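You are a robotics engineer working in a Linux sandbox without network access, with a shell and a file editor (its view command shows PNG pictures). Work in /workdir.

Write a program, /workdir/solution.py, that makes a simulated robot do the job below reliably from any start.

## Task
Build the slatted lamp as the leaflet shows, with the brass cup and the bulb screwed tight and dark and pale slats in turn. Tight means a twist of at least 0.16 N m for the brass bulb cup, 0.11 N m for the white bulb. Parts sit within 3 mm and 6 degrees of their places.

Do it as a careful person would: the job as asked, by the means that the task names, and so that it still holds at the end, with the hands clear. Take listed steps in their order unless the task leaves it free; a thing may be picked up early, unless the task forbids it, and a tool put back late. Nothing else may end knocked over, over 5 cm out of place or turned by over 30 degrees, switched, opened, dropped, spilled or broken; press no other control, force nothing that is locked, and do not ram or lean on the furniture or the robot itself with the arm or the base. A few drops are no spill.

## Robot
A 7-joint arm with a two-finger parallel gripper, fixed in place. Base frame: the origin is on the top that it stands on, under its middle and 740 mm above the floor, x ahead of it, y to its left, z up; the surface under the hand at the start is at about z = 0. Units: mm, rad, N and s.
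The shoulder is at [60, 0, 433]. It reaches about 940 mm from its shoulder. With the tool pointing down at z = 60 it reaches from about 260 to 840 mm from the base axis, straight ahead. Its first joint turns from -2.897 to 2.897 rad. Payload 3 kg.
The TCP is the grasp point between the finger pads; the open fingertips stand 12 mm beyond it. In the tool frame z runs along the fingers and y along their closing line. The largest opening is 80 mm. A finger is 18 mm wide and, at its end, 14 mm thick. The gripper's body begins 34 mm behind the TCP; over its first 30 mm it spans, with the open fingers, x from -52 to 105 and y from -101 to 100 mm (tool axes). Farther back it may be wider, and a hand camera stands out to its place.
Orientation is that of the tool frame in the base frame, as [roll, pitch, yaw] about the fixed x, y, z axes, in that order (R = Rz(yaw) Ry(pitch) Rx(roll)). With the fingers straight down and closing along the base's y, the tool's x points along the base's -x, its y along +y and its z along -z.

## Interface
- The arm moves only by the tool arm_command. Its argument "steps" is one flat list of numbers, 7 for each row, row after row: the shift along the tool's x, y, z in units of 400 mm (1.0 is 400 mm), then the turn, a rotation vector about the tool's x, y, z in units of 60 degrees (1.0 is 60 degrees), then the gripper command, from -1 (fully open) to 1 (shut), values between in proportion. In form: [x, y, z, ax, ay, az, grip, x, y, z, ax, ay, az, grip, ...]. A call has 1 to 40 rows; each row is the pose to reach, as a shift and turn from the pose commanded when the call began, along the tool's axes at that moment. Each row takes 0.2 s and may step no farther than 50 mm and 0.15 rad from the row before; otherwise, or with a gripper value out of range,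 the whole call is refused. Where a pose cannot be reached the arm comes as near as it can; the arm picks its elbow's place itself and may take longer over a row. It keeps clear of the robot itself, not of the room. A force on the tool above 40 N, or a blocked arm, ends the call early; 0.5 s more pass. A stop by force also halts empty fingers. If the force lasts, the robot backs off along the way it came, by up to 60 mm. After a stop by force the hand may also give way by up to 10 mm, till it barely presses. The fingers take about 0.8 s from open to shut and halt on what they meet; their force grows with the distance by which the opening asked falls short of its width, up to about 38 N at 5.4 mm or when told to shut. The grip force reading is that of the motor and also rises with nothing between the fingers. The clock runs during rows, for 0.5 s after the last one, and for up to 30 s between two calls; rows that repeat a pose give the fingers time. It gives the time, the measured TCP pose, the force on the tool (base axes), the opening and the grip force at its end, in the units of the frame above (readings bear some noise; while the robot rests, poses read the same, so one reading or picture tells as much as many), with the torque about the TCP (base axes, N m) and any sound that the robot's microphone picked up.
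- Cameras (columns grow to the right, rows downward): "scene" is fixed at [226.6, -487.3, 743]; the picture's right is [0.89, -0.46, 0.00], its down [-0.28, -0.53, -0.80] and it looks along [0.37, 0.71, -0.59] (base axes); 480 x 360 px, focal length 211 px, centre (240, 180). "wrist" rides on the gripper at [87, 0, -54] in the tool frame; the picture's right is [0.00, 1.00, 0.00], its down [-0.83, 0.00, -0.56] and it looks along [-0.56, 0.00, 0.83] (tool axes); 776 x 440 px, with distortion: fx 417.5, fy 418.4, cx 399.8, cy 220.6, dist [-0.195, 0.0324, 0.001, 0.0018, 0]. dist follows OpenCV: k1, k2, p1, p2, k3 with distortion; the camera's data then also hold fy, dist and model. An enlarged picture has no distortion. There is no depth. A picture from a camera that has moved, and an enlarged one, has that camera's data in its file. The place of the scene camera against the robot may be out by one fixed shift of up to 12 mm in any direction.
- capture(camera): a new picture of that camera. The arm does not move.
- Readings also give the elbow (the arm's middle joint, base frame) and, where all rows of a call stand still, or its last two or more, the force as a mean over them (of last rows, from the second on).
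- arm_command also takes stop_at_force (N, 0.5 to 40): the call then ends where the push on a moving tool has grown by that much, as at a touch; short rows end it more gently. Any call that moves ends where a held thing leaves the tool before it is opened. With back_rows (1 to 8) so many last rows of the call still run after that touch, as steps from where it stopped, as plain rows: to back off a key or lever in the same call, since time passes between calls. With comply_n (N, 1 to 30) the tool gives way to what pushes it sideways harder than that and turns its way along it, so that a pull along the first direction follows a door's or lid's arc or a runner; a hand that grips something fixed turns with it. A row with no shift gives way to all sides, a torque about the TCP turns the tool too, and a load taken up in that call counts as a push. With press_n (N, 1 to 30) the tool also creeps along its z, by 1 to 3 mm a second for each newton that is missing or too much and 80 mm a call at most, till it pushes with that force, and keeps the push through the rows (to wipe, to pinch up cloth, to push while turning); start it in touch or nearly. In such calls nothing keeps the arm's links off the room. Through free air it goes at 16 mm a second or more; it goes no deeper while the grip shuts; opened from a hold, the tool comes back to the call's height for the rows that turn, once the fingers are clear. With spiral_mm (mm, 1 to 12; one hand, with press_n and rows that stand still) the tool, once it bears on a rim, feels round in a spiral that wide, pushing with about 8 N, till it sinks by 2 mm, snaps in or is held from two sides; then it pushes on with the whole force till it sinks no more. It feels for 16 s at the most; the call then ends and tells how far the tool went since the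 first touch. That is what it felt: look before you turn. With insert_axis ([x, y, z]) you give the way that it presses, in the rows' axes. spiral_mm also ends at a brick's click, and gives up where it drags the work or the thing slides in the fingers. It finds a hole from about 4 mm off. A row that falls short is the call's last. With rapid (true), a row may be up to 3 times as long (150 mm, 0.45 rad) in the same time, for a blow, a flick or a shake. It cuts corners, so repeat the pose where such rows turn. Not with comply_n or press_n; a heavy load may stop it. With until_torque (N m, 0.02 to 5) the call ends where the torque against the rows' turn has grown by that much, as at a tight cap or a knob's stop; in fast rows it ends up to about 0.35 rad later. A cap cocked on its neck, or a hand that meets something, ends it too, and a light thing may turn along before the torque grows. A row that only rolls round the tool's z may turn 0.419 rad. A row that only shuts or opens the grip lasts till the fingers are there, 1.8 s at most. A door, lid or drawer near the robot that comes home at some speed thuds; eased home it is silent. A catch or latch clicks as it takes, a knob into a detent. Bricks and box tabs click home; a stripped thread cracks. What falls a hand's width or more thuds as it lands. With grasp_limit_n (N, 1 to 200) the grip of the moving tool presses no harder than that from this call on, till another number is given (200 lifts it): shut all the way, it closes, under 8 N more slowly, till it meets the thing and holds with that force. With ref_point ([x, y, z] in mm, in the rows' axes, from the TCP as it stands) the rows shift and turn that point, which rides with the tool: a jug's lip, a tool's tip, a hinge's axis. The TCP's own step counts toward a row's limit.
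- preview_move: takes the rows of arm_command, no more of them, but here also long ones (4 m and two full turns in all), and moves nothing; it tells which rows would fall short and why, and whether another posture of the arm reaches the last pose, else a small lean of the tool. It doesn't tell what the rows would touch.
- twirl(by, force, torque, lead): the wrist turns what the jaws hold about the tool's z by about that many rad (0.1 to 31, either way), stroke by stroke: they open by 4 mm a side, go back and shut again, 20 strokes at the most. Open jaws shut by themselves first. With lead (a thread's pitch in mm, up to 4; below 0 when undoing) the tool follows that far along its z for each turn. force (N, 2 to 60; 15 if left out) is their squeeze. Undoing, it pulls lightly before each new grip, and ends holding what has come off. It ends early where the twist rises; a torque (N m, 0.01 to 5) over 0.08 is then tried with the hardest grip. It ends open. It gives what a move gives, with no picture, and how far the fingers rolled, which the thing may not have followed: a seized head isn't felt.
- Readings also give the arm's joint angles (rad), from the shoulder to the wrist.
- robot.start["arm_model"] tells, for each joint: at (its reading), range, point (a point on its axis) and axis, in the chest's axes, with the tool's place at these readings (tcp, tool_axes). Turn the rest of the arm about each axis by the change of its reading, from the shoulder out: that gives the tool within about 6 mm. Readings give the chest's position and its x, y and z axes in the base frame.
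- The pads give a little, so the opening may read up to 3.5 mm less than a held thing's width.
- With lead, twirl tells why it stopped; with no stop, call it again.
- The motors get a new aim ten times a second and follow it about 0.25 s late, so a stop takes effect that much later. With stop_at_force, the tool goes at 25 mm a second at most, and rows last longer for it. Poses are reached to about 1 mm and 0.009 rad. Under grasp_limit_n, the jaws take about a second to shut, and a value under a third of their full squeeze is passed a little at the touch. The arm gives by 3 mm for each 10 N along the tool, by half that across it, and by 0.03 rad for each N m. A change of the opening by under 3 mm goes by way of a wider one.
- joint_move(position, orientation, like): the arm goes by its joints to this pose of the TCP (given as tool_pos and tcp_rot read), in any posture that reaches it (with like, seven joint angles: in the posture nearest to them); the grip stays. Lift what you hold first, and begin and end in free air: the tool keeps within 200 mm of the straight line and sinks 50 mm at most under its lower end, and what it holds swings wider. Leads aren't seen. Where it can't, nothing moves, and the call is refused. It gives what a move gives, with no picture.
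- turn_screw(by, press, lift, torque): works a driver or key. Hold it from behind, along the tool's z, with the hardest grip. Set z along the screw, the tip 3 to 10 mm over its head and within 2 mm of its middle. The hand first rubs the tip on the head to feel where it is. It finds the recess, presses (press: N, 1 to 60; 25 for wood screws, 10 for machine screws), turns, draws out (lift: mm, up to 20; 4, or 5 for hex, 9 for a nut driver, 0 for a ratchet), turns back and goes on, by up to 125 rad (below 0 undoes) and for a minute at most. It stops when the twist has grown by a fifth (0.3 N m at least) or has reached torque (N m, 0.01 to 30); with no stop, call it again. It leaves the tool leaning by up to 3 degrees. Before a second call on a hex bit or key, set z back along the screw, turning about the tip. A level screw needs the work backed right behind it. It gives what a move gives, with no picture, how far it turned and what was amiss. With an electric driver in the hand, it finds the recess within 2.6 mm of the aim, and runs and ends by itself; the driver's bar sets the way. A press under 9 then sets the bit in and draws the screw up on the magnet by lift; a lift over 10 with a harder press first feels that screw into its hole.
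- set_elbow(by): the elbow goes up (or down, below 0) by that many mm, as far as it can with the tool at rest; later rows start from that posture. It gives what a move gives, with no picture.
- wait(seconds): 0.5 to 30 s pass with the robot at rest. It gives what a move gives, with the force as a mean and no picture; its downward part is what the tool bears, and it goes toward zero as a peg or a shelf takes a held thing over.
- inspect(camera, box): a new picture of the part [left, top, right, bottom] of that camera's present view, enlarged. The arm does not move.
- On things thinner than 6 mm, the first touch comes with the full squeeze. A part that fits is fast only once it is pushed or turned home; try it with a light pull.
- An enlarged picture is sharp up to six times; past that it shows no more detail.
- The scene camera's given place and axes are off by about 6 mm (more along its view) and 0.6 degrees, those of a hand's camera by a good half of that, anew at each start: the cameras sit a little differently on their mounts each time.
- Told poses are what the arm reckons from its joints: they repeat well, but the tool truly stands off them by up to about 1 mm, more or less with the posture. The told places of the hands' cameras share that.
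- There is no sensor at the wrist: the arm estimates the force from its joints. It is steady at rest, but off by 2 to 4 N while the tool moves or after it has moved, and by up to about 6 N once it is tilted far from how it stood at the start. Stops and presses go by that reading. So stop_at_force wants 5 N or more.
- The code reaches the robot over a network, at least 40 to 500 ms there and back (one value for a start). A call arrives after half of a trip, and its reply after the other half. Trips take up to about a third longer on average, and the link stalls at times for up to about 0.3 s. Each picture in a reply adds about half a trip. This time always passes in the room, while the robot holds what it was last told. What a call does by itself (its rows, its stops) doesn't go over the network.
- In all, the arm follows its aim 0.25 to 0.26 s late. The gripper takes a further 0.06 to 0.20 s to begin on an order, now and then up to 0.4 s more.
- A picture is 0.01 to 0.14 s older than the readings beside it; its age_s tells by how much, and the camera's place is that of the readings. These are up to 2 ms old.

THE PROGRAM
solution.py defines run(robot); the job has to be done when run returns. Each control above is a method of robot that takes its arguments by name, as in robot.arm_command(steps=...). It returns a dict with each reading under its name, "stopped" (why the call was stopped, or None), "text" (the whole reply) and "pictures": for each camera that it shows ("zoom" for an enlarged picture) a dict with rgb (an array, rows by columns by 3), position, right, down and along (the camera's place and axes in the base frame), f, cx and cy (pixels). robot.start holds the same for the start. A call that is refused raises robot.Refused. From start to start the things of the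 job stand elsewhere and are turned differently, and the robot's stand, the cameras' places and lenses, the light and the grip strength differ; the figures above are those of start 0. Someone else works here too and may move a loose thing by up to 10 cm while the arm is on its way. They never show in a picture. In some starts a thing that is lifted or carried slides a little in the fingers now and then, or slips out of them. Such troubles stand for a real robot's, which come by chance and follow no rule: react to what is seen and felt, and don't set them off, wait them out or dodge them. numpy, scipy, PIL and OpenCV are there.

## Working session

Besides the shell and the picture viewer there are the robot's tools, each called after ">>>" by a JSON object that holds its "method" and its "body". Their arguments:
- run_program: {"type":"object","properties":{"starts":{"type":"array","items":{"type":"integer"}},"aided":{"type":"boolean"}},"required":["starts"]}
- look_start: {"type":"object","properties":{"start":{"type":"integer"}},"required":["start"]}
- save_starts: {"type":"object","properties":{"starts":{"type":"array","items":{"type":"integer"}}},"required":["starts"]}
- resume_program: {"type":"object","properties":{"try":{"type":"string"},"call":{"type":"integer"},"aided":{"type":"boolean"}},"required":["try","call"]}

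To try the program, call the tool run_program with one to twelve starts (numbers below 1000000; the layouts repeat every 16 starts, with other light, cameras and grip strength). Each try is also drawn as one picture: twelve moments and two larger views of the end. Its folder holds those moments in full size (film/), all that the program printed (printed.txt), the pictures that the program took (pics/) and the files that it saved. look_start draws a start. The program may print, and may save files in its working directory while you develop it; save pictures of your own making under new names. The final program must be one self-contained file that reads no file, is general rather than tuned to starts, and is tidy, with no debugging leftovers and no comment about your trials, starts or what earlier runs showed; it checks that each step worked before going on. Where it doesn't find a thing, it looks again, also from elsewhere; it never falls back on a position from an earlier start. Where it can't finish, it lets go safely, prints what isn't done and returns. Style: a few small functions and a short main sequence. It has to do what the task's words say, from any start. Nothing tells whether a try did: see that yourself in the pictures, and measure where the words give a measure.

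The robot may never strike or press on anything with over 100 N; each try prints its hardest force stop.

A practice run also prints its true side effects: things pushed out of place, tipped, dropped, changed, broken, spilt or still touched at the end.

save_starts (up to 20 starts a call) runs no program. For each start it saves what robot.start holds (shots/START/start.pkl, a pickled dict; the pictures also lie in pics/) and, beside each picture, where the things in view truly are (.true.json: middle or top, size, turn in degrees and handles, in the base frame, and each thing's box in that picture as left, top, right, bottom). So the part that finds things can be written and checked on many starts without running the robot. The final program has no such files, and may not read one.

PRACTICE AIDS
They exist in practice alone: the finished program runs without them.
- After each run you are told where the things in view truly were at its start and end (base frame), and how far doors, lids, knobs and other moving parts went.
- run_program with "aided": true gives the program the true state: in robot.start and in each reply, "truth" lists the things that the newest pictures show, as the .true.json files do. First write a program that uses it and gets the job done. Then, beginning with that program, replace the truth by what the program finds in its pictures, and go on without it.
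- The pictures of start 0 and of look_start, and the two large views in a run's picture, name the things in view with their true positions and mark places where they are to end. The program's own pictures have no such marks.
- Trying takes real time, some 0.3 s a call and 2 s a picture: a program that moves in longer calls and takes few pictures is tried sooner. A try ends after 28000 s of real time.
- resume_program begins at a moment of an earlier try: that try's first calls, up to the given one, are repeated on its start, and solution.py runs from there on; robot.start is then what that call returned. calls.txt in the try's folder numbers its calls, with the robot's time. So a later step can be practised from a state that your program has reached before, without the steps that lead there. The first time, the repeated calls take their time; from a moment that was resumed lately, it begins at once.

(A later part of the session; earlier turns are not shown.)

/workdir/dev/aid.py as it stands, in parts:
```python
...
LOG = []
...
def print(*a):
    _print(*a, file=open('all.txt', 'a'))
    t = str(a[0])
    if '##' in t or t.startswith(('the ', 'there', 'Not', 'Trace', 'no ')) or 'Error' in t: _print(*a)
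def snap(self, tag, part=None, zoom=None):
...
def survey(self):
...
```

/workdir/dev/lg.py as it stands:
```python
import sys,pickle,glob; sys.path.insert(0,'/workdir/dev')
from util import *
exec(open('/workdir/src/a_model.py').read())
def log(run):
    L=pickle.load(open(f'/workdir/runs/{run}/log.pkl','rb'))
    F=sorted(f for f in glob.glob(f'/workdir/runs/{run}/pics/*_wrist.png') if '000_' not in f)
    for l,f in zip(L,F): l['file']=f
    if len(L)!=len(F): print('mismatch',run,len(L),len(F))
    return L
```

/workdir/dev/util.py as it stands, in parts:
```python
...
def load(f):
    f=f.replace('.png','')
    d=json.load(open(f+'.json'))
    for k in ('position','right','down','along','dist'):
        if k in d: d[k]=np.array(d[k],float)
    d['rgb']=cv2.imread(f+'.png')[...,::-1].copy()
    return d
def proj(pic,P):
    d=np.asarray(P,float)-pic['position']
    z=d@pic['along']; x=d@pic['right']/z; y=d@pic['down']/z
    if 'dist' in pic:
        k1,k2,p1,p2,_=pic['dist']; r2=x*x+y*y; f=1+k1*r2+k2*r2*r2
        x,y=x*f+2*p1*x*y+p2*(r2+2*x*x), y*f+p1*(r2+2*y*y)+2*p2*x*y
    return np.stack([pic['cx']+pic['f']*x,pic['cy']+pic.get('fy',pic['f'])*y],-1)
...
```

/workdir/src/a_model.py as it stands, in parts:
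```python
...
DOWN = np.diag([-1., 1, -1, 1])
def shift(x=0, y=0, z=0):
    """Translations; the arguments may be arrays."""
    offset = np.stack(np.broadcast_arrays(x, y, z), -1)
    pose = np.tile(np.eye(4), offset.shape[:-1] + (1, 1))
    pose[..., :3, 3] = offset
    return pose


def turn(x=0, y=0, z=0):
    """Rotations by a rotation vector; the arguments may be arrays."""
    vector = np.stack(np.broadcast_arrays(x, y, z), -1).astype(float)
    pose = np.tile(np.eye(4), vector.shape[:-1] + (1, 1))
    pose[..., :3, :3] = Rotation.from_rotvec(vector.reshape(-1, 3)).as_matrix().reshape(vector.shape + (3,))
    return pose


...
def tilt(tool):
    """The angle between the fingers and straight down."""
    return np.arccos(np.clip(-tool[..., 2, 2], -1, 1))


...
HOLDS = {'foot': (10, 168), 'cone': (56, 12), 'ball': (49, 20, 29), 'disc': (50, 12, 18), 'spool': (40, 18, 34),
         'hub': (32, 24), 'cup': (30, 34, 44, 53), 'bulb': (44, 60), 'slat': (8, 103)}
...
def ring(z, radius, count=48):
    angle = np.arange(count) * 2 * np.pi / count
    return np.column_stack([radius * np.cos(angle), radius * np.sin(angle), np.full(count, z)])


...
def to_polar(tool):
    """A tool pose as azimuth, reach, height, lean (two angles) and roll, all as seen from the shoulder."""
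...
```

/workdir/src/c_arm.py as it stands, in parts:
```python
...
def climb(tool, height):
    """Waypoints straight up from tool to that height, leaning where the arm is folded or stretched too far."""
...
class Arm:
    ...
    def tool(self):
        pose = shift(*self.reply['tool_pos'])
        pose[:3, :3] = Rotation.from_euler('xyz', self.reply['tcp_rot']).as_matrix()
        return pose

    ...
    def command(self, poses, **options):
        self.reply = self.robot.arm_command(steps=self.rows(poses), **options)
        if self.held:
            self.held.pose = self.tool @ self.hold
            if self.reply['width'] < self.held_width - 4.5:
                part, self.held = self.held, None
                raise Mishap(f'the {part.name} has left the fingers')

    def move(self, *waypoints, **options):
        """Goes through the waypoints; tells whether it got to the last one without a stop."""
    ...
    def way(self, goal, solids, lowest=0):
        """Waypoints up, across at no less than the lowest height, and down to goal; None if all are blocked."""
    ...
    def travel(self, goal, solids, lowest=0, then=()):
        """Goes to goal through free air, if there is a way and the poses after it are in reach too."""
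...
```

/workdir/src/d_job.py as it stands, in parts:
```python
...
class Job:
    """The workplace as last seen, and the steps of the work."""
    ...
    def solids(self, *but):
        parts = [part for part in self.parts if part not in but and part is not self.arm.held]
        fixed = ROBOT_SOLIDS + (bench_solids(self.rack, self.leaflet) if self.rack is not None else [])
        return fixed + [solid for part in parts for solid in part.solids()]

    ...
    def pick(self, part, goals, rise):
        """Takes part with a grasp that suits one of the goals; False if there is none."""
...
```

View /workdir/dev/s.png

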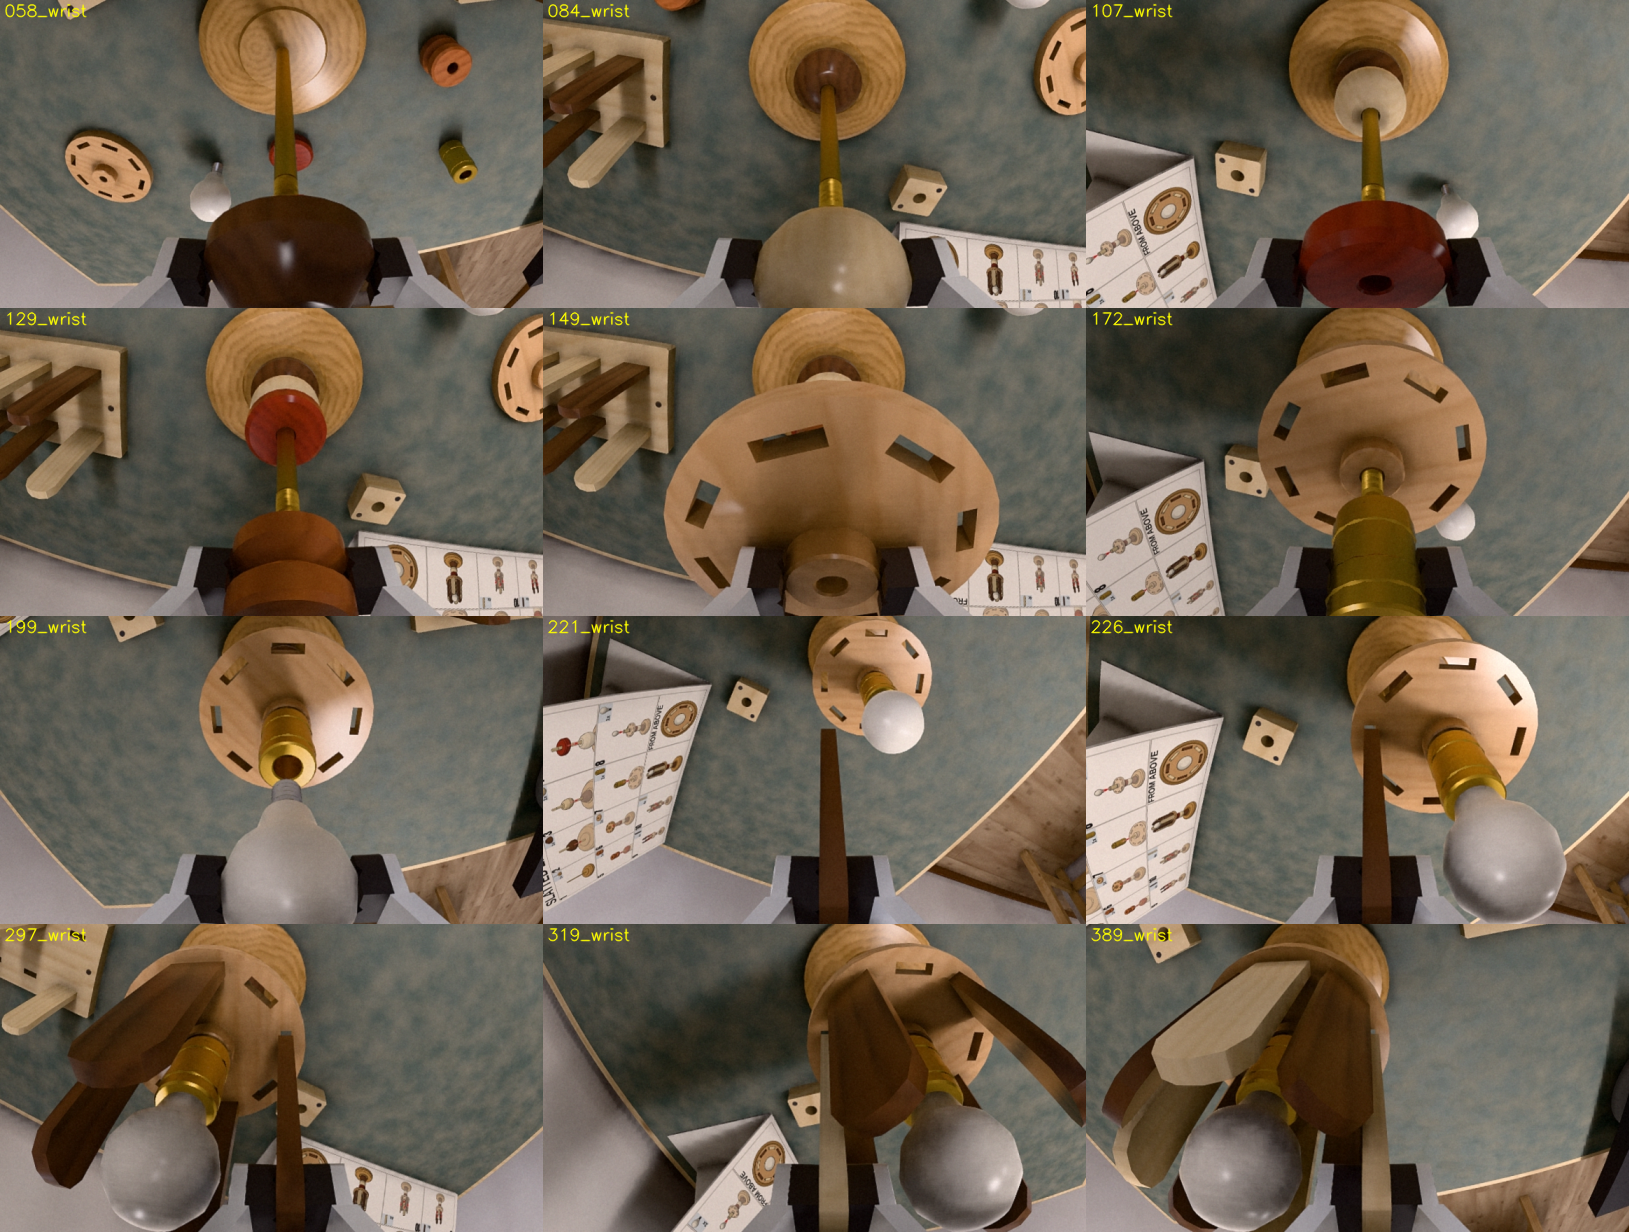

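```bash
cd /workdir
cat > dev/drop.py <<'E'

def views_of(self, target, n):
    arm = self.arm
    yaw, lean = (g.ravel() for g in np.meshgrid(np.arange(12) * np.pi / 6, [0, .15, .3, .6]))
    tools = shift(*target) @ turn(z=yaw) @ turn(y=lean) @ DOWN @ shift(126, 0, -261)
    costs = arm.costs(tools, 40, self.solids()); dirs = tools[:, :3, :3] @ [-.56, 0, .83]
    for k in range(n):
        for i in np.argsort(costs + .5 * np.abs([to_polar(t)[5] - to_polar(arm.tool)[5] for t in tools]))[:4]:
            if np.isfinite(costs[i]) and arm.travel(tools[i], self.solids()): break
        else: return
        costs = costs + 10 * np.maximum(0, .7 - norm(dirs - dirs[i], axis=1))
        snap(self, 'fallen')
def _run(robot):
    self = Job(robot); arm = self.arm; survey(self)
    rng = np.random.default_rng(int(robot.start['tool_pos'][0] + 999))
    todo = [self.part[k] for k in ('cone', 'ball', 'disc', 'spool', 'hub', 'cup', 'bulb')] + list(rng.permutation(self.slats))
    for part in todo:
        try:
            for attempt in range(2):
                try:
                    ok = self.pick(part, part.pose[None], 20); break
                except Mishap as e:
                    print('  ', e); ok = False
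                    if 'moved' not in str(e): break
            if not ok: part.pose = None if part.kind == 'slat' else part.pose; continue
            h = rng.choice([0, 0, 40, 120, 200]); d = rng.normal(0, 25, 2) * (h > 0)
            if h: arm.travel(climb(shift(*d) @ arm.tool, arm.tool[2, 3] + h)[-1], self.solids())
            at = part.pose[:3, 3].copy(); lean = tilt(arm.tool)
            arm.held = None; arm.opening = arm.held_width + 5
            arm.command(np.array([shift(*rng.normal(0, 3, 2), 10) @ arm.tool]))
            arm.reply = robot.wait(seconds=2)
            arm.move(*climb(arm.tool, max(arm.tool[2, 3] + 30, 230)))
            part.pose = None; n = len(LOG)
            views_of(self, [at[0], at[1], 15], 4)
            truth = [t for l in LOG[n:] for t in l['truth']]
            for l in LOG[n:]: l['part'] = part.name; l['at'] = at
            L = [t for t in truth if t['name'].split()[-1] == part.kind and (part.kind != 'slat' or (t['name'] == part.name and t['tilt'] > 3))]
            L = {tuple(t['centre']): t for t in L}.values()
            print('drop', part.name, 'from', at.round(), 'lean', round(lean, 2), '->', [((np.array(t['centre']) - at * [1, 1, 0]).round(), t['tilt'], t['yaw']) for t in L])
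            if part.kind != 'slat' and L:
                t = list(L)[0]; part.pose = shift(*t['centre'][:2], 0)
        except Mishap as e:
            print('  ', e); arm.held = None; arm.move(*climb(arm.tool, 300))
E
cat src/a_model.py src/c_arm.py src/d_job.py <(echo) dev/aid.py dev/drop.py > solution.py
```

```text
(no output)
```

>>> {"method": "run_program", "body": {"starts": [173,174,175,182], "aided": true}}

```text
start 173: the program ran to its end; ended at 577 s after 427 calls; force stops 0; side effects: none; picture: runs/029_start173/film.png
truly, at the start (base frame, mm): weighted lamp foot middle [369.0, -313.0, 94.0], turned -86.0 degrees; walnut cone middle [564.0, -261.0, 14.0], turned 94.0 degrees; maple ball middle [680.0, -264.0, 20.0], turned -144.0 degrees; red disc middle [375.0, -183.0, 8.0], turned 144.0 degrees; cherry spool middle [478.0, -34.0, 16.0], turned 26.0 degrees; slotted hub middle [622.0, -27.0, 12.0], turned -136.0 degrees; walnut slat middle [260.0, -255.0, 62.0], turned 180.0 degrees; maple slat middle [140.0, -255.0, 62.0], turned 180.0 degrees; walnut slat middle [200.0, -325.0, 62.0], turned 180.0 degrees; maple slat middle [200.0, -255.0, 62.0], turned 180.0 degrees; walnut slat middle [80.0, -255.0, 62.0], turned 180.0 degrees; maple slat middle [260.0, -325.0, 62.0], turned 180.0 degrees; walnut slat middle [140.0, -325.0, 62.0], turned 180.0 degrees; maple slat middle [80.0, -325.0, 62.0], turned 180.0 degrees; brass bulb cup middle [503.0, -127.0, 24.0], turned -174.0 degrees; white bulb middle [521.0, -426.0, 40.0], turned -13.0 degrees
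truly, at the end (base frame, mm): weighted lamp foot middle [417.0, -385.0, 94.0], turned -85.0 degrees; walnut cone middle [564.0, -263.0, 14.0], turned 94.0 degrees; maple ball middle [820.0, -316.0, 20.0], turned -102.0 degrees; red disc middle [372.0, -181.0, 8.0], turned 144.0 degrees; cherry spool middle [478.0, -35.0, 16.0], turned 27.0 degrees; slotted hub middle [594.0, 0.0, 12.0], turned -136.0 degrees; walnut slat middle [260.0, -255.0, 62.0], turned 180.0 degrees; maple slat middle [218.0, -208.0, 4.0], turned 92.0 degrees; walnut slat middle [200.0, -325.0, 62.0], turned 180.0 degrees; maple slat middle [235.0, -288.0, 20.0], turned -103.0 degrees; walnut slat middle [38.0, -146.0, 4.0], turned -122.0 degrees; maple slat middle [278.0, -380.0, 14.0], turned -155.0 degrees; walnut slat middle [140.0, -325.0, 62.0], turned 180.0 degrees; maple slat middle [97.0, -386.0, 15.0], turned 123.0 degrees; brass bulb cup middle [473.0, -100.0, 24.0], turned -173.0 degrees; white bulb middle [517.0, -427.0, 40.0], turned -11.0 degrees
  ## 26.6 foot moved [ 37. -55.   0.]
  ## 30.5 foot moved [ 11. -17.   0.]
  ## 499.1 walnut slat moved [ 0.  -7.  -0.5]

start 174: the program ran to its end; ended at 680 s after 454 calls; force stops 0; side effects: sl slat5 is still touched; picture: runs/029_start174/film.png
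truly, at the start (base frame, mm): weighted lamp foot middle [437.0, -128.0, 94.0], turned 89.0 degrees; walnut cone middle [379.0, -318.0, 14.0], turned 162.0 degrees; maple ball middle [696.0, -308.0, 20.0], turned 172.0 degrees; red disc middle [502.0, -373.0, 8.0], turned -13.0 degrees; cherry spool middle [626.0, -145.0, 16.0], turned 179.0 degrees; slotted hub middle [812.0, -155.0, 12.0], turned 106.0 degrees; walnut slat middle [310.0, -255.0, 62.0], turned 180.0 degrees; maple slat middle [190.0, -255.0, 62.0], turned 180.0 degrees; walnut slat middle [250.0, -325.0, 62.0], turned 180.0 degrees; maple slat middle [250.0, -255.0, 62.0], turned 180.0 degrees; walnut slat middle [130.0, -255.0, 62.0], turned 180.0 degrees; maple slat middle [310.0, -325.0, 62.0], turned 180.0 degrees; walnut slat middle [190.0, -325.0, 62.0], turned 180.0 degrees; maple slat middle [130.0, -325.0, 62.0], turned 180.0 degrees; brass bulb cup middle [246.0, -170.0, 24.0], turned -88.0 degrees; white bulb middle [346.0, -399.0, 40.0], turned 103.0 degrees
truly, at the end (base frame, mm): weighted lamp foot middle [437.0, -128.0, 94.0], turned 89.0 degrees; walnut cone middle [465.0, -285.0, 14.0], turned 170.0 degrees; maple ball middle [676.0, -193.0, 23.0], turned 122.0 degrees; red disc middle [513.0, -380.0, 8.0], turned -16.0 degrees; cherry spool middle [627.0, -141.0, 16.0], turned 179.0 degrees; slotted hub middle [812.0, -156.0, 12.0], turned 106.0 degrees; walnut slat middle [327.0, -240.0, 20.0], turned -179.0 degrees; maple slat middle [190.0, -255.0, 62.0], turned 180.0 degrees; walnut slat middle [265.0, -381.0, 14.0], turned -177.0 degrees; maple slat middle [270.0, -202.0, 15.0], turned 161.0 degrees; walnut slat middle [122.0, -161.0, 50.0], turned 179.0 degrees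; maple slat middle [418.0, -339.0, 15.0], turned 136.0 degrees; walnut slat middle [175.0, -354.0, 19.0], turned -180.0 degrees; maple slat middle [107.0, -375.0, 15.0], turned 147.0 degrees; brass bulb cup middle [246.0, -175.0, 24.0], turned -88.0 degrees; white bulb middle [347.0, -399.0, 40.0], turned 107.0 degrees
  ## 58.3 cone moved [81.  26.   0.5]

start 175: the program ran to its end; ended at 578 s after 431 calls; force stops 0; side effects: none; picture: runs/029_start175/film.png
truly, at the start (base frame, mm): weighted lamp foot middle [420.0, -254.0, 94.0], turned 12.0 degrees; walnut cone middle [562.0, -291.0, 14.0], turned -106.0 degrees; maple ball middle [345.0, -61.0, 20.0], turned -20.0 degrees; red disc middle [826.0, -323.0, 8.0], turned 36.0 degrees; cherry spool middle [563.0, -394.0, 16.0], turned 55.0 degrees; slotted hub middle [848.0, -183.0, 12.0], turned 25.0 degrees; walnut slat middle [310.0, -255.0, 62.0], turned 180.0 degrees; maple slat middle [190.0, -255.0, 62.0], turned 180.0 degrees; walnut slat middle [250.0, -325.0, 62.0], turned 180.0 degrees; maple slat middle [250.0, -255.0, 62.0], turned 180.0 degrees; walnut slat middle [130.0, -255.0, 62.0], turned 180.0 degrees; maple slat middle [310.0, -325.0, 62.0], turned 180.0 degrees; walnut slat middle [190.0, -325.0, 62.0], turned 180.0 degrees; maple slat middle [130.0, -325.0, 62.0], turned 180.0 degrees; brass bulb cup middle [663.0, -208.0, 24.0], turned 62.0 degrees; white bulb middle [613.0, -28.0, 40.0], turned 99.0 degrees
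truly, at the end (base frame, mm): weighted lamp foot middle [420.0, -254.0, 94.0], turned 12.0 degrees; walnut cone middle [559.0, -277.0, 14.0], turned -106.0 degrees; maple ball middle [279.0, -42.0, 23.0], turned 109.0 degrees; red disc middle [772.0, -298.0, 8.0], turned 34.0 degrees; cherry spool middle [544.0, -393.0, 16.0], turned 55.0 degrees; slotted hub middle [847.0, -184.0, 12.0], turned 25.0 degrees; walnut slat middle [349.0, -187.0, 4.0], turned -59.0 degrees; maple slat middle [191.0, -268.0, 65.0], turned -180.0 degrees; walnut slat middle [250.0, -307.0, 69.0], turned -180.0 degrees; maple slat middle [160.0, -353.0, 19.0], turned -17.0 degrees; walnut slat middle [158.0, -131.0, 15.0], turned 20.0 degrees; maple slat middle [310.0, -325.0, 62.0], turned 178.0 degrees; walnut slat middle [98.0, -367.0, 4.0], turned 91.0 degrees; maple slat middle [134.0, -332.0, 74.0], turned 177.0 degrees; brass bulb cup middle [664.0, -181.0, 24.0], turned 55.0 degrees; white bulb middle [612.0, -45.0, 40.0], turned 97.0 degrees
  ## 235.3 cup moved [-6.  51.   0.5]

start 182: the program ran to its end; ended at 576 s after 432 calls; force stops 0; side effects: none; picture: runs/029_start182/film.png
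truly, at the start (base frame, mm): weighted lamp foot middle [375.0, 367.0, 94.0], turned -151.0 degrees; walnut cone middle [563.0, 65.0, 14.0], turned -39.0 degrees; maple ball middle [563.0, 305.0, 20.0], turned 4.0 degrees; red disc middle [467.0, 524.0, 8.0], turned 79.0 degrees; cherry spool middle [634.0, 273.0, 16.0], turned -154.0 degrees; slotted hub middle [712.0, 431.0, 12.0], turned 128.0 degrees; walnut slat middle [435.0, 145.0, 62.0], turned -135.0 degrees; maple slat middle [350.0, 60.0, 62.0], turned -135.0 degrees; walnut slat middle [442.0, 53.0, 62.0], turned -135.0 degrees; maple slat middle [392.0, 103.0, 62.0], turned -135.0 degrees; walnut slat middle [308.0, 18.0, 62.0], turned -135.0 degrees; maple slat middle [484.0, 96.0, 62.0], turned -135.0 degrees; walnut slat middle [400.0, 11.0, 62.0], turned -135.0 degrees; maple slat middle [357.0, -32.0, 62.0], turned -135.0 degrees; brass bulb cup middle [641.0, 90.0, 24.0], turned 155.0 degrees; white bulb middle [560.0, 582.0, 40.0], turned 131.0 degrees
truly, at the end (base frame, mm): weighted lamp foot middle [375.0, 367.0, 94.0], turned -151.0 degrees; walnut cone middle [566.0, 64.0, 14.0], turned -39.0 degrees; maple ball middle [560.0, 282.0, 20.0], turned 5.0 degrees; red disc middle [514.0, 506.0, 8.0], turned 80.0 degrees; cherry spool middle [651.0, 258.0, 16.0], turned -162.0 degrees; slotted hub middle [710.0, 473.0, 12.0], turned 128.0 degrees; walnut slat middle [430.0, 150.0, 62.0], turned -135.0 degrees; maple slat middle [360.0, 17.0, 74.0], turned -135.0 degrees; walnut slat middle [447.0, 48.0, 62.0], turned -135.0 degrees; maple slat middle [484.0, 82.0, 31.0], turned -10.0 degrees; walnut slat middle [345.0, -9.0, 74.0], turned -154.0 degrees; maple slat middle [546.0, 168.0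, 15.0], turned -171.0 degrees; walnut slat middle [423.0, 38.0, 73.0], turned -134.0 degrees; maple slat middle [358.0, -88.0, 4.0], turned 114.0 degrees; brass bulb cup middle [641.0, 92.0, 24.0], turned 155.0 degrees; white bulb middle [561.0, 583.0, 40.0], turned 133.0 degrees
  ## 542.1 walnut slat moved [ 5.  -5.  -0.5]
```

```bash
cd /workdir; for d in runs/029_*; do echo $d; grep -v "^  ##" $d/all.txt | sed 's/array//g; s/np.float64//g' | cut -c1-210; done
```

```text
runs/029_start173
survey done 13 8 41.1
drop cone from [ 564. -262.   46.] lean 0.0 -> [(([ 0., -1., 14.]), 0, 94.0)]
   the ball has left the fingers
drop disc from [ 376. -183.   45.] lean 0.01 -> [(([-4.,  2.,  8.]), 0, 144.0)]
drop spool from [478. -35.  45.] lean 0.0 -> [(([-0.,  0., 16.]), 0, 27.0)]
drop hub from [596.   2. 165.] lean 0.01 -> [(([-2., -2., 12.]), 0, -136.0)]
drop cup from [ 473. -100.  165.] lean 0.01 -> [(([ 0.,  0., 24.]), 0, -173.0)]
drop bulb from [ 516. -427.   45.] lean 0.14 -> [(([ 1., -0., 40.]), 0, -11.0)]
drop maple slat from [ 260. -325.   50.] lean 0.0 -> [(([ 18., -54.,  14.]), 100, -152.0)]
drop maple slat from [ 173. -251.  251.] lean 0.22 -> [(([ 62., -37.,  20.]), 90, -103.0), (([ 105., -129.,   14.]), 100, -155.0)]
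drop walnut slat from [ 260. -256.   50.] lean 0.01 -> [(([-60., -76.,  62.]), 8, 180.0)]
drop walnut slat from [ 141. -323.   51.] lean 0.01 -> [(([59., -9., 62.]), 8, 180.0)]
drop maple slat from [  64. -319.  251.] lean 0.04 -> [(([171.,  31.,  20.]), 90, -103.0), (([214., -61.,  14.]), 100, -155.0), (([ 33., -67.,  15.]), 90, 123.0)]
   the fingers met something on the way to the walnut slat
drop maple slat from [ 157. -219.  172.] lean 0.31 -> [(([61., 11.,  4.]), 90, 92.0), (([ 78., -69.,  20.]), 90, -103.0), (([ 121., -161.,   14.]), 100, -155.0), (([ -60., -167.,   15.]), 90, 123.0)]
drop walnut slat from [  95. -176.  100.] lean 0.54 -> [(([-57.,  30.,   4.]), 90, -122.0)]
runs/029_start174
survey done 14 8 45.9
   the cone has moved
drop cone from [ 462. -292.   45.] lean 0.01 -> [(([ 3.,  7., 14.]), 0, 170.0)]
drop ball from [ 697. -308.   45.] lean 0.0 -> [(([-21., 115.,  23.]), 115, 122.0)]
drop disc from [ 501. -374.   46.] lean 0.01 -> [(([12., -6.,  8.]), 0, -16.0)]
drop spool from [ 626. -145.   46.] lean 0.01 -> [(([ 1.,  4., 16.]), 0, 179.0)]
drop hub from [ 812. -156.   45.] lean 0.0 -> [(([ 0., -0., 12.]), 0, 106.0)]
drop cup from [ 245. -176.   45.] lean 0.13 -> [(([ 1.,  1., 24.]), 0, -88.0)]
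drop bulb from [ 347. -399.   45.] lean 0.0 -> [(([-0.,  0., 40.]), 0, 107.0)]
drop walnut slat from [ 170. -301.   92.] lean 0.05 -> [(([  5., -53.,  19.]), 105, -180.0)]
drop walnut slat from [ 250. -326.   49.] lean 0.01 -> [(([ 15., -55.,  14.]), 100, -177.0), (([-75., -28.,  19.]), 105, -180.0)]
drop maple slat from [ 191. -255.   51.] lean 0.14 -> []
drop walnut slat from [ 127. -195.   95.] lean 0.4 -> [(([ 138., -186.,   14.]), 100, -177.0), (([-7., 34., 51.]), 31, 169.0), (([  48., -159.,   19.]), 105, -180.0), (([-4., 34., 50.]), 31, 178.0), (([-5., 34.
drop walnut slat from [ 326. -271.  250.] lean 0.0 -> [(([ 1., 31., 20.]), 90, -179.0), (([ -61., -110.,   14.]), 100, -177.0), (([-204.,  110.,   50.]), 32, 179.0), (([-151.,  -83.,   19.]), 105, -180.0)]
drop maple slat from [ 122. -315.   90.] lean 0.04 -> [(([-15., -60.,  15.]), 100, 147.0)]
drop maple slat from [ 359. -341.   89.] lean 0.0 -> [(([59.,  2., 15.]), 90, 136.0), (([-252.,  -34.,   15.]), 100, 147.0)]
drop maple slat from [ 248. -255.   50.] lean 0.01 -> [(([22., 53., 15.]), 100, 161.0), (([170., -84.,  15.]), 90, 136.0), (([-141., -120.,   15.]), 100, 147.0)]
runs/029_start175
survey done 15 8 41.8
drop cone from [ 558. -278.   84.] lean 0.14 -> [(([ 1.,  1., 14.]), 0, -106.0)]
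   the ball has left the fingers
drop disc from [ 773. -297.   78.] lean 0.56 -> [(([-1., -1.,  8.]), 0, 34.0)]
drop spool from [ 558. -393.   45.] lean 0.14 -> [(([-14.,   0.,  16.]), 0, 55.0)]
drop hub from [ 849. -185.   83.] lean 0.28 -> [(([-2.,  1., 12.]), 0, 25.0)]
   the cup has moved
drop cup from [ 662. -181.  165.] lean 0.01 -> [(([ 2., -0., 24.]), 0, 55.0)]
drop bulb from [609. -43.  85.] lean 0.0 -> [(([ 3., -2., 40.]), 0, 97.0)]
drop walnut slat from [ 110. -194.   97.] lean 0.42 -> [(([48., 63., 15.]), 90, 20.0)]
drop maple slat from [ 190. -255.   51.] lean 0.14 -> [(([  1., -13.,  65.]), 14, -180.0)]
drop walnut slat from [ 172. -341.   90.] lean 0.01 -> [(([-14., 210.,  15.]), 90, 20.0)]
drop walnut slat from [ 306. -265.   90.] lean 0.0 -> [(([43., 78.,  4.]), 90, -59.0), (([-148.,  134.,   15.]), 90, 20.0)]
drop maple slat from [ 310. -324.   50.] lean 0.01 -> [(([-119.,   56.,   65.]), 14, -180.0)]
drop maple slat from [ 135. -332.  170.] lean 0.01 -> [(([56., 64., 65.]), 14, -180.0)]
drop maple slat from [ 241. -254.  250.] lean 0.07 -> [(([-50., -14.,  65.]), 14, -180.0), (([-81., -99.,  19.]), 104, -17.0)]
   the walnut slat has left the fingers
runs/029_start182
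survey done 6 8 40.5
drop cone from [564.  66.  46.] lean 0.0 -> [(([ 2., -2., 14.]), 0, -39.0)]
drop ball from [560. 282. 166.] lean 0.0 -> [(([-0., -0., 20.]), 0, 5.0)]
drop disc from [513. 505. 165.] lean 0.01 -> [(([1., 1., 8.]), 0, 80.0)]
drop spool from [649. 260. 165.] lean 0.0 -> [(([ 2., -2., 16.]), 0, -162.0)]
drop hub from [706. 472. 164.] lean 0.15 -> [(([ 4.,  1., 12.]), 0, 128.0)]
drop cup from [640.  89.  44.] lean 0.0 -> [(([ 1.,  3., 24.]), 0, 155.0)]
drop bulb from [560. 581.  45.] lean 0.0 -> [(([ 1.,  2., 40.]), 0, 133.0)]
drop maple slat from [497. 114.  90.] lean 0.0 -> [(([49., 54., 15.]), 90, -171.0)]
drop walnut slat from [420.  49. 170.] lean 0.0 -> []
drop maple slat from [306. -24.  93.] lean 0.29 -> [(([240., 192.,  15.]), 90, -171.0), (([ 52., -64.,   4.]), 90, 114.0)]
drop maple slat from [361.  19. 250.] lean 0.15 -> [(([185., 149.,  15.]), 90, -171.0), (([  -3., -107.,    4.]), 90, 114.0)]
drop walnut slat from [348. -10. 170.] lean 0.42 -> []
drop maple slat from [414.  69. 169.] lean 0.0 -> [(([70., 13., 31.]), 90, -10.0), (([132.,  99.,  15.]), 90, -171.0), (([ -56., -157.,    4.]), 90, 114.0)]
   the fingers met something on the way to the walnut slat
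drop walnut slat from [436. 145.  50.] lean 0.0 -> [(([-6.,  5., 62.]), 8, -135.0), (([ 11., -97.,  62.]), 8, -135.0), (([ -13., -107.,   73.]), 12, -134.0)]
```

```bash
cd /workdir
cat > /tmp/c.py <<'E'
exec(open('dev/lg.py').read())
from collections import defaultdict
C=defaultdict(list)
for run in sorted(os.listdir('runs')):
    if not run.startswith(('027','028','029')): continue
    L=log(run); mats=[]
    pics=[(l,load(l['file'])) for l in L if l['tag'].startswith(('survey','calib'))]
    for l,p in pics:
        g=np.log(p['rgb'][::4,::4].reshape(-1,3)+8.)
        m=(g[:,1]-g[:,0])>np.percentile(g[:,1]-g[:,0],60)
        mats.append(np.median(g[m],0))
    mats=np.array(mats); mat=np.median(mats,0)
    print(run,np.exp(mat)-8, 'G per pic',(np.exp(mats[:,1])-8).round().astype(int))
    for l,p in pics:
        g=np.log(cv2.blur(p['rgb'],(3,3))+8.)-mat
        for t in l['truth']:
            k=t['name'].split()[-1]; c=np.array(t['centre'],float)
            if k=='slat': k=t['name']; P=c+[[0,0,z] for z in (35,45,52)]
            elif k=='foot': P=c*[1,1,0]+ring(28,45,8)
            elif k=='hub': P=c*[1,1,0]+ring(12,32,8)
            elif k=='bulb': P=c*[1,1,0]+ring(58,12,8)
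            else: P=c+ring(0,HOLDS[k][0]*.3,8)
            u=proj(p,P).astype(int)
            if (u>=0).all() and (u<[776,440]).all(): C[k].append(np.median(g[u[:,1],u[:,0]],0))
for k,v in C.items():
    v=np.array(v); f=np.column_stack([v[:,0]-v[:,1],v[:,1]-v[:,2],v[:,1]])
    print(k.ljust(12),len(v),'5/50/95 R-G',np.percentile(f[:,0],[5,50,95]),'G-B',np.percentile(f[:,1],[5,50,95]),'G',np.percentile(f[:,2],[5,50,95]))
E
python3 /tmp/c.py; python3 -c "import cv2,scipy,numpy;print(cv2.__version__,scipy.__version__,numpy.__version__, hasattr(cv2,'createLineSegmentDetector'))"
```

```text
027_start2 [83. 88. 82.] G per pic [ 94  76  79  74  82  89  75  88  99 107  99]
028_start160 [92. 93. 89.] G per pic [107  86  91  93  91  83  88 104 109 104 107]
028_start161 [80. 85. 77.] G per pic [116  76  83  75  78  81  85  95 107 109 111]
028_start163 [80. 84. 77.] G per pic [ 90  81  74  75  69  78  84  94  99 100  97]
028_start164 [101. 104.  97.] G per pic [107 108 104 101 115 106 111  97  91  89  95]
028_start165 [81. 88. 83.] G per pic [105  93  76  77  90  82  73  88  82  97 110]
028_start166 [103. 111. 105.] G per pic [119 105  98 104  99 111 109 123 129 122 127]
028_start167 [94. 95. 87.] G per pic [114  95  90 105  94  96  83  89  95  98 102]
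028_start168 [92. 96. 90.] G per pic [125  97  83  86  99  96  84  96  95 106 116]
028_start169 [83. 88. 82.] G per pic [ 86  99 114 109 101  98  88  87  68  74  80]
028_start170 [84. 89. 84.] G per pic [102  89  74  67  74  84  82  96 101  98 106]
028_start171 [73. 78. 71.] G per pic [80 71 78 50 65 72 77 89 99 92 92]
028_start172 [ 99. 101.  93.] G per pic [101 108 112 103 105  96 104  87  92  88  90]
029_start173 [85. 90. 83.] G per pic [97 90 86 87 98 94 72 79 82 96 95]
029_start174 [81. 90. 86.] G per pic [117  98  87  78  90  91  83  90  98  90 114]
029_start175 [80. 85. 81.] G per pic [103  86  77  87  89  80  68  80  83  85 100]
029_start182 [111. 121. 118.] G per pic [137 121 104 106 105  98 114 122 122 140 129]
cone         121 5/50/95 R-G [0.26 0.52 0.57] G-B [0.2  0.51 0.73] G [-0.97 -0.68 -0.32]
ball         127 5/50/95 R-G [0.14 0.18 0.2 ] G-B [0.11 0.15 0.2 ] G [0.18 0.47 0.7 ]
disc         129 5/50/95 R-G [0.29 1.1  1.16] G-B [-0.05  0.6   0.85] G [-1.06 -0.75 -0.03]
spool        126 5/50/95 R-G [0.46 0.61 0.67] G-B [0.27 0.63 0.95] G [-0.68 -0.26  0.1 ]
hub          99 5/50/95 R-G [0.21 0.31 0.33] G-B [0.08 0.25 0.29] G [0.08 0.45 0.58]
cup          120 5/50/95 R-G [0.2  0.28 0.39] G-B [0.87 1.48 1.81] G [-0.58 -0.37  0.13]
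foot         156 5/50/95 R-G [0.3  0.34 0.37] G-B [0.36 0.43 0.52] G [0.07 0.26 0.4 ]
walnut slat  351 5/50/95 R-G [0.24 0.51 0.6 ] G-B [0.15 0.63 1.15] G [-1.07 -0.67 -0.07]
maple slat   339 5/50/95 R-G [0.14 0.2  0.26] G-B [0.11 0.18 0.3 ] G [-0.02  0.44  0.66]
bulb         132 5/50/95 R-G [0.05 0.09 0.12] G-B [-0.06 -0.04 -0.02] G [0.43 0.7  0.84]
4.12.0 1.16.1 2.3.5 True
```

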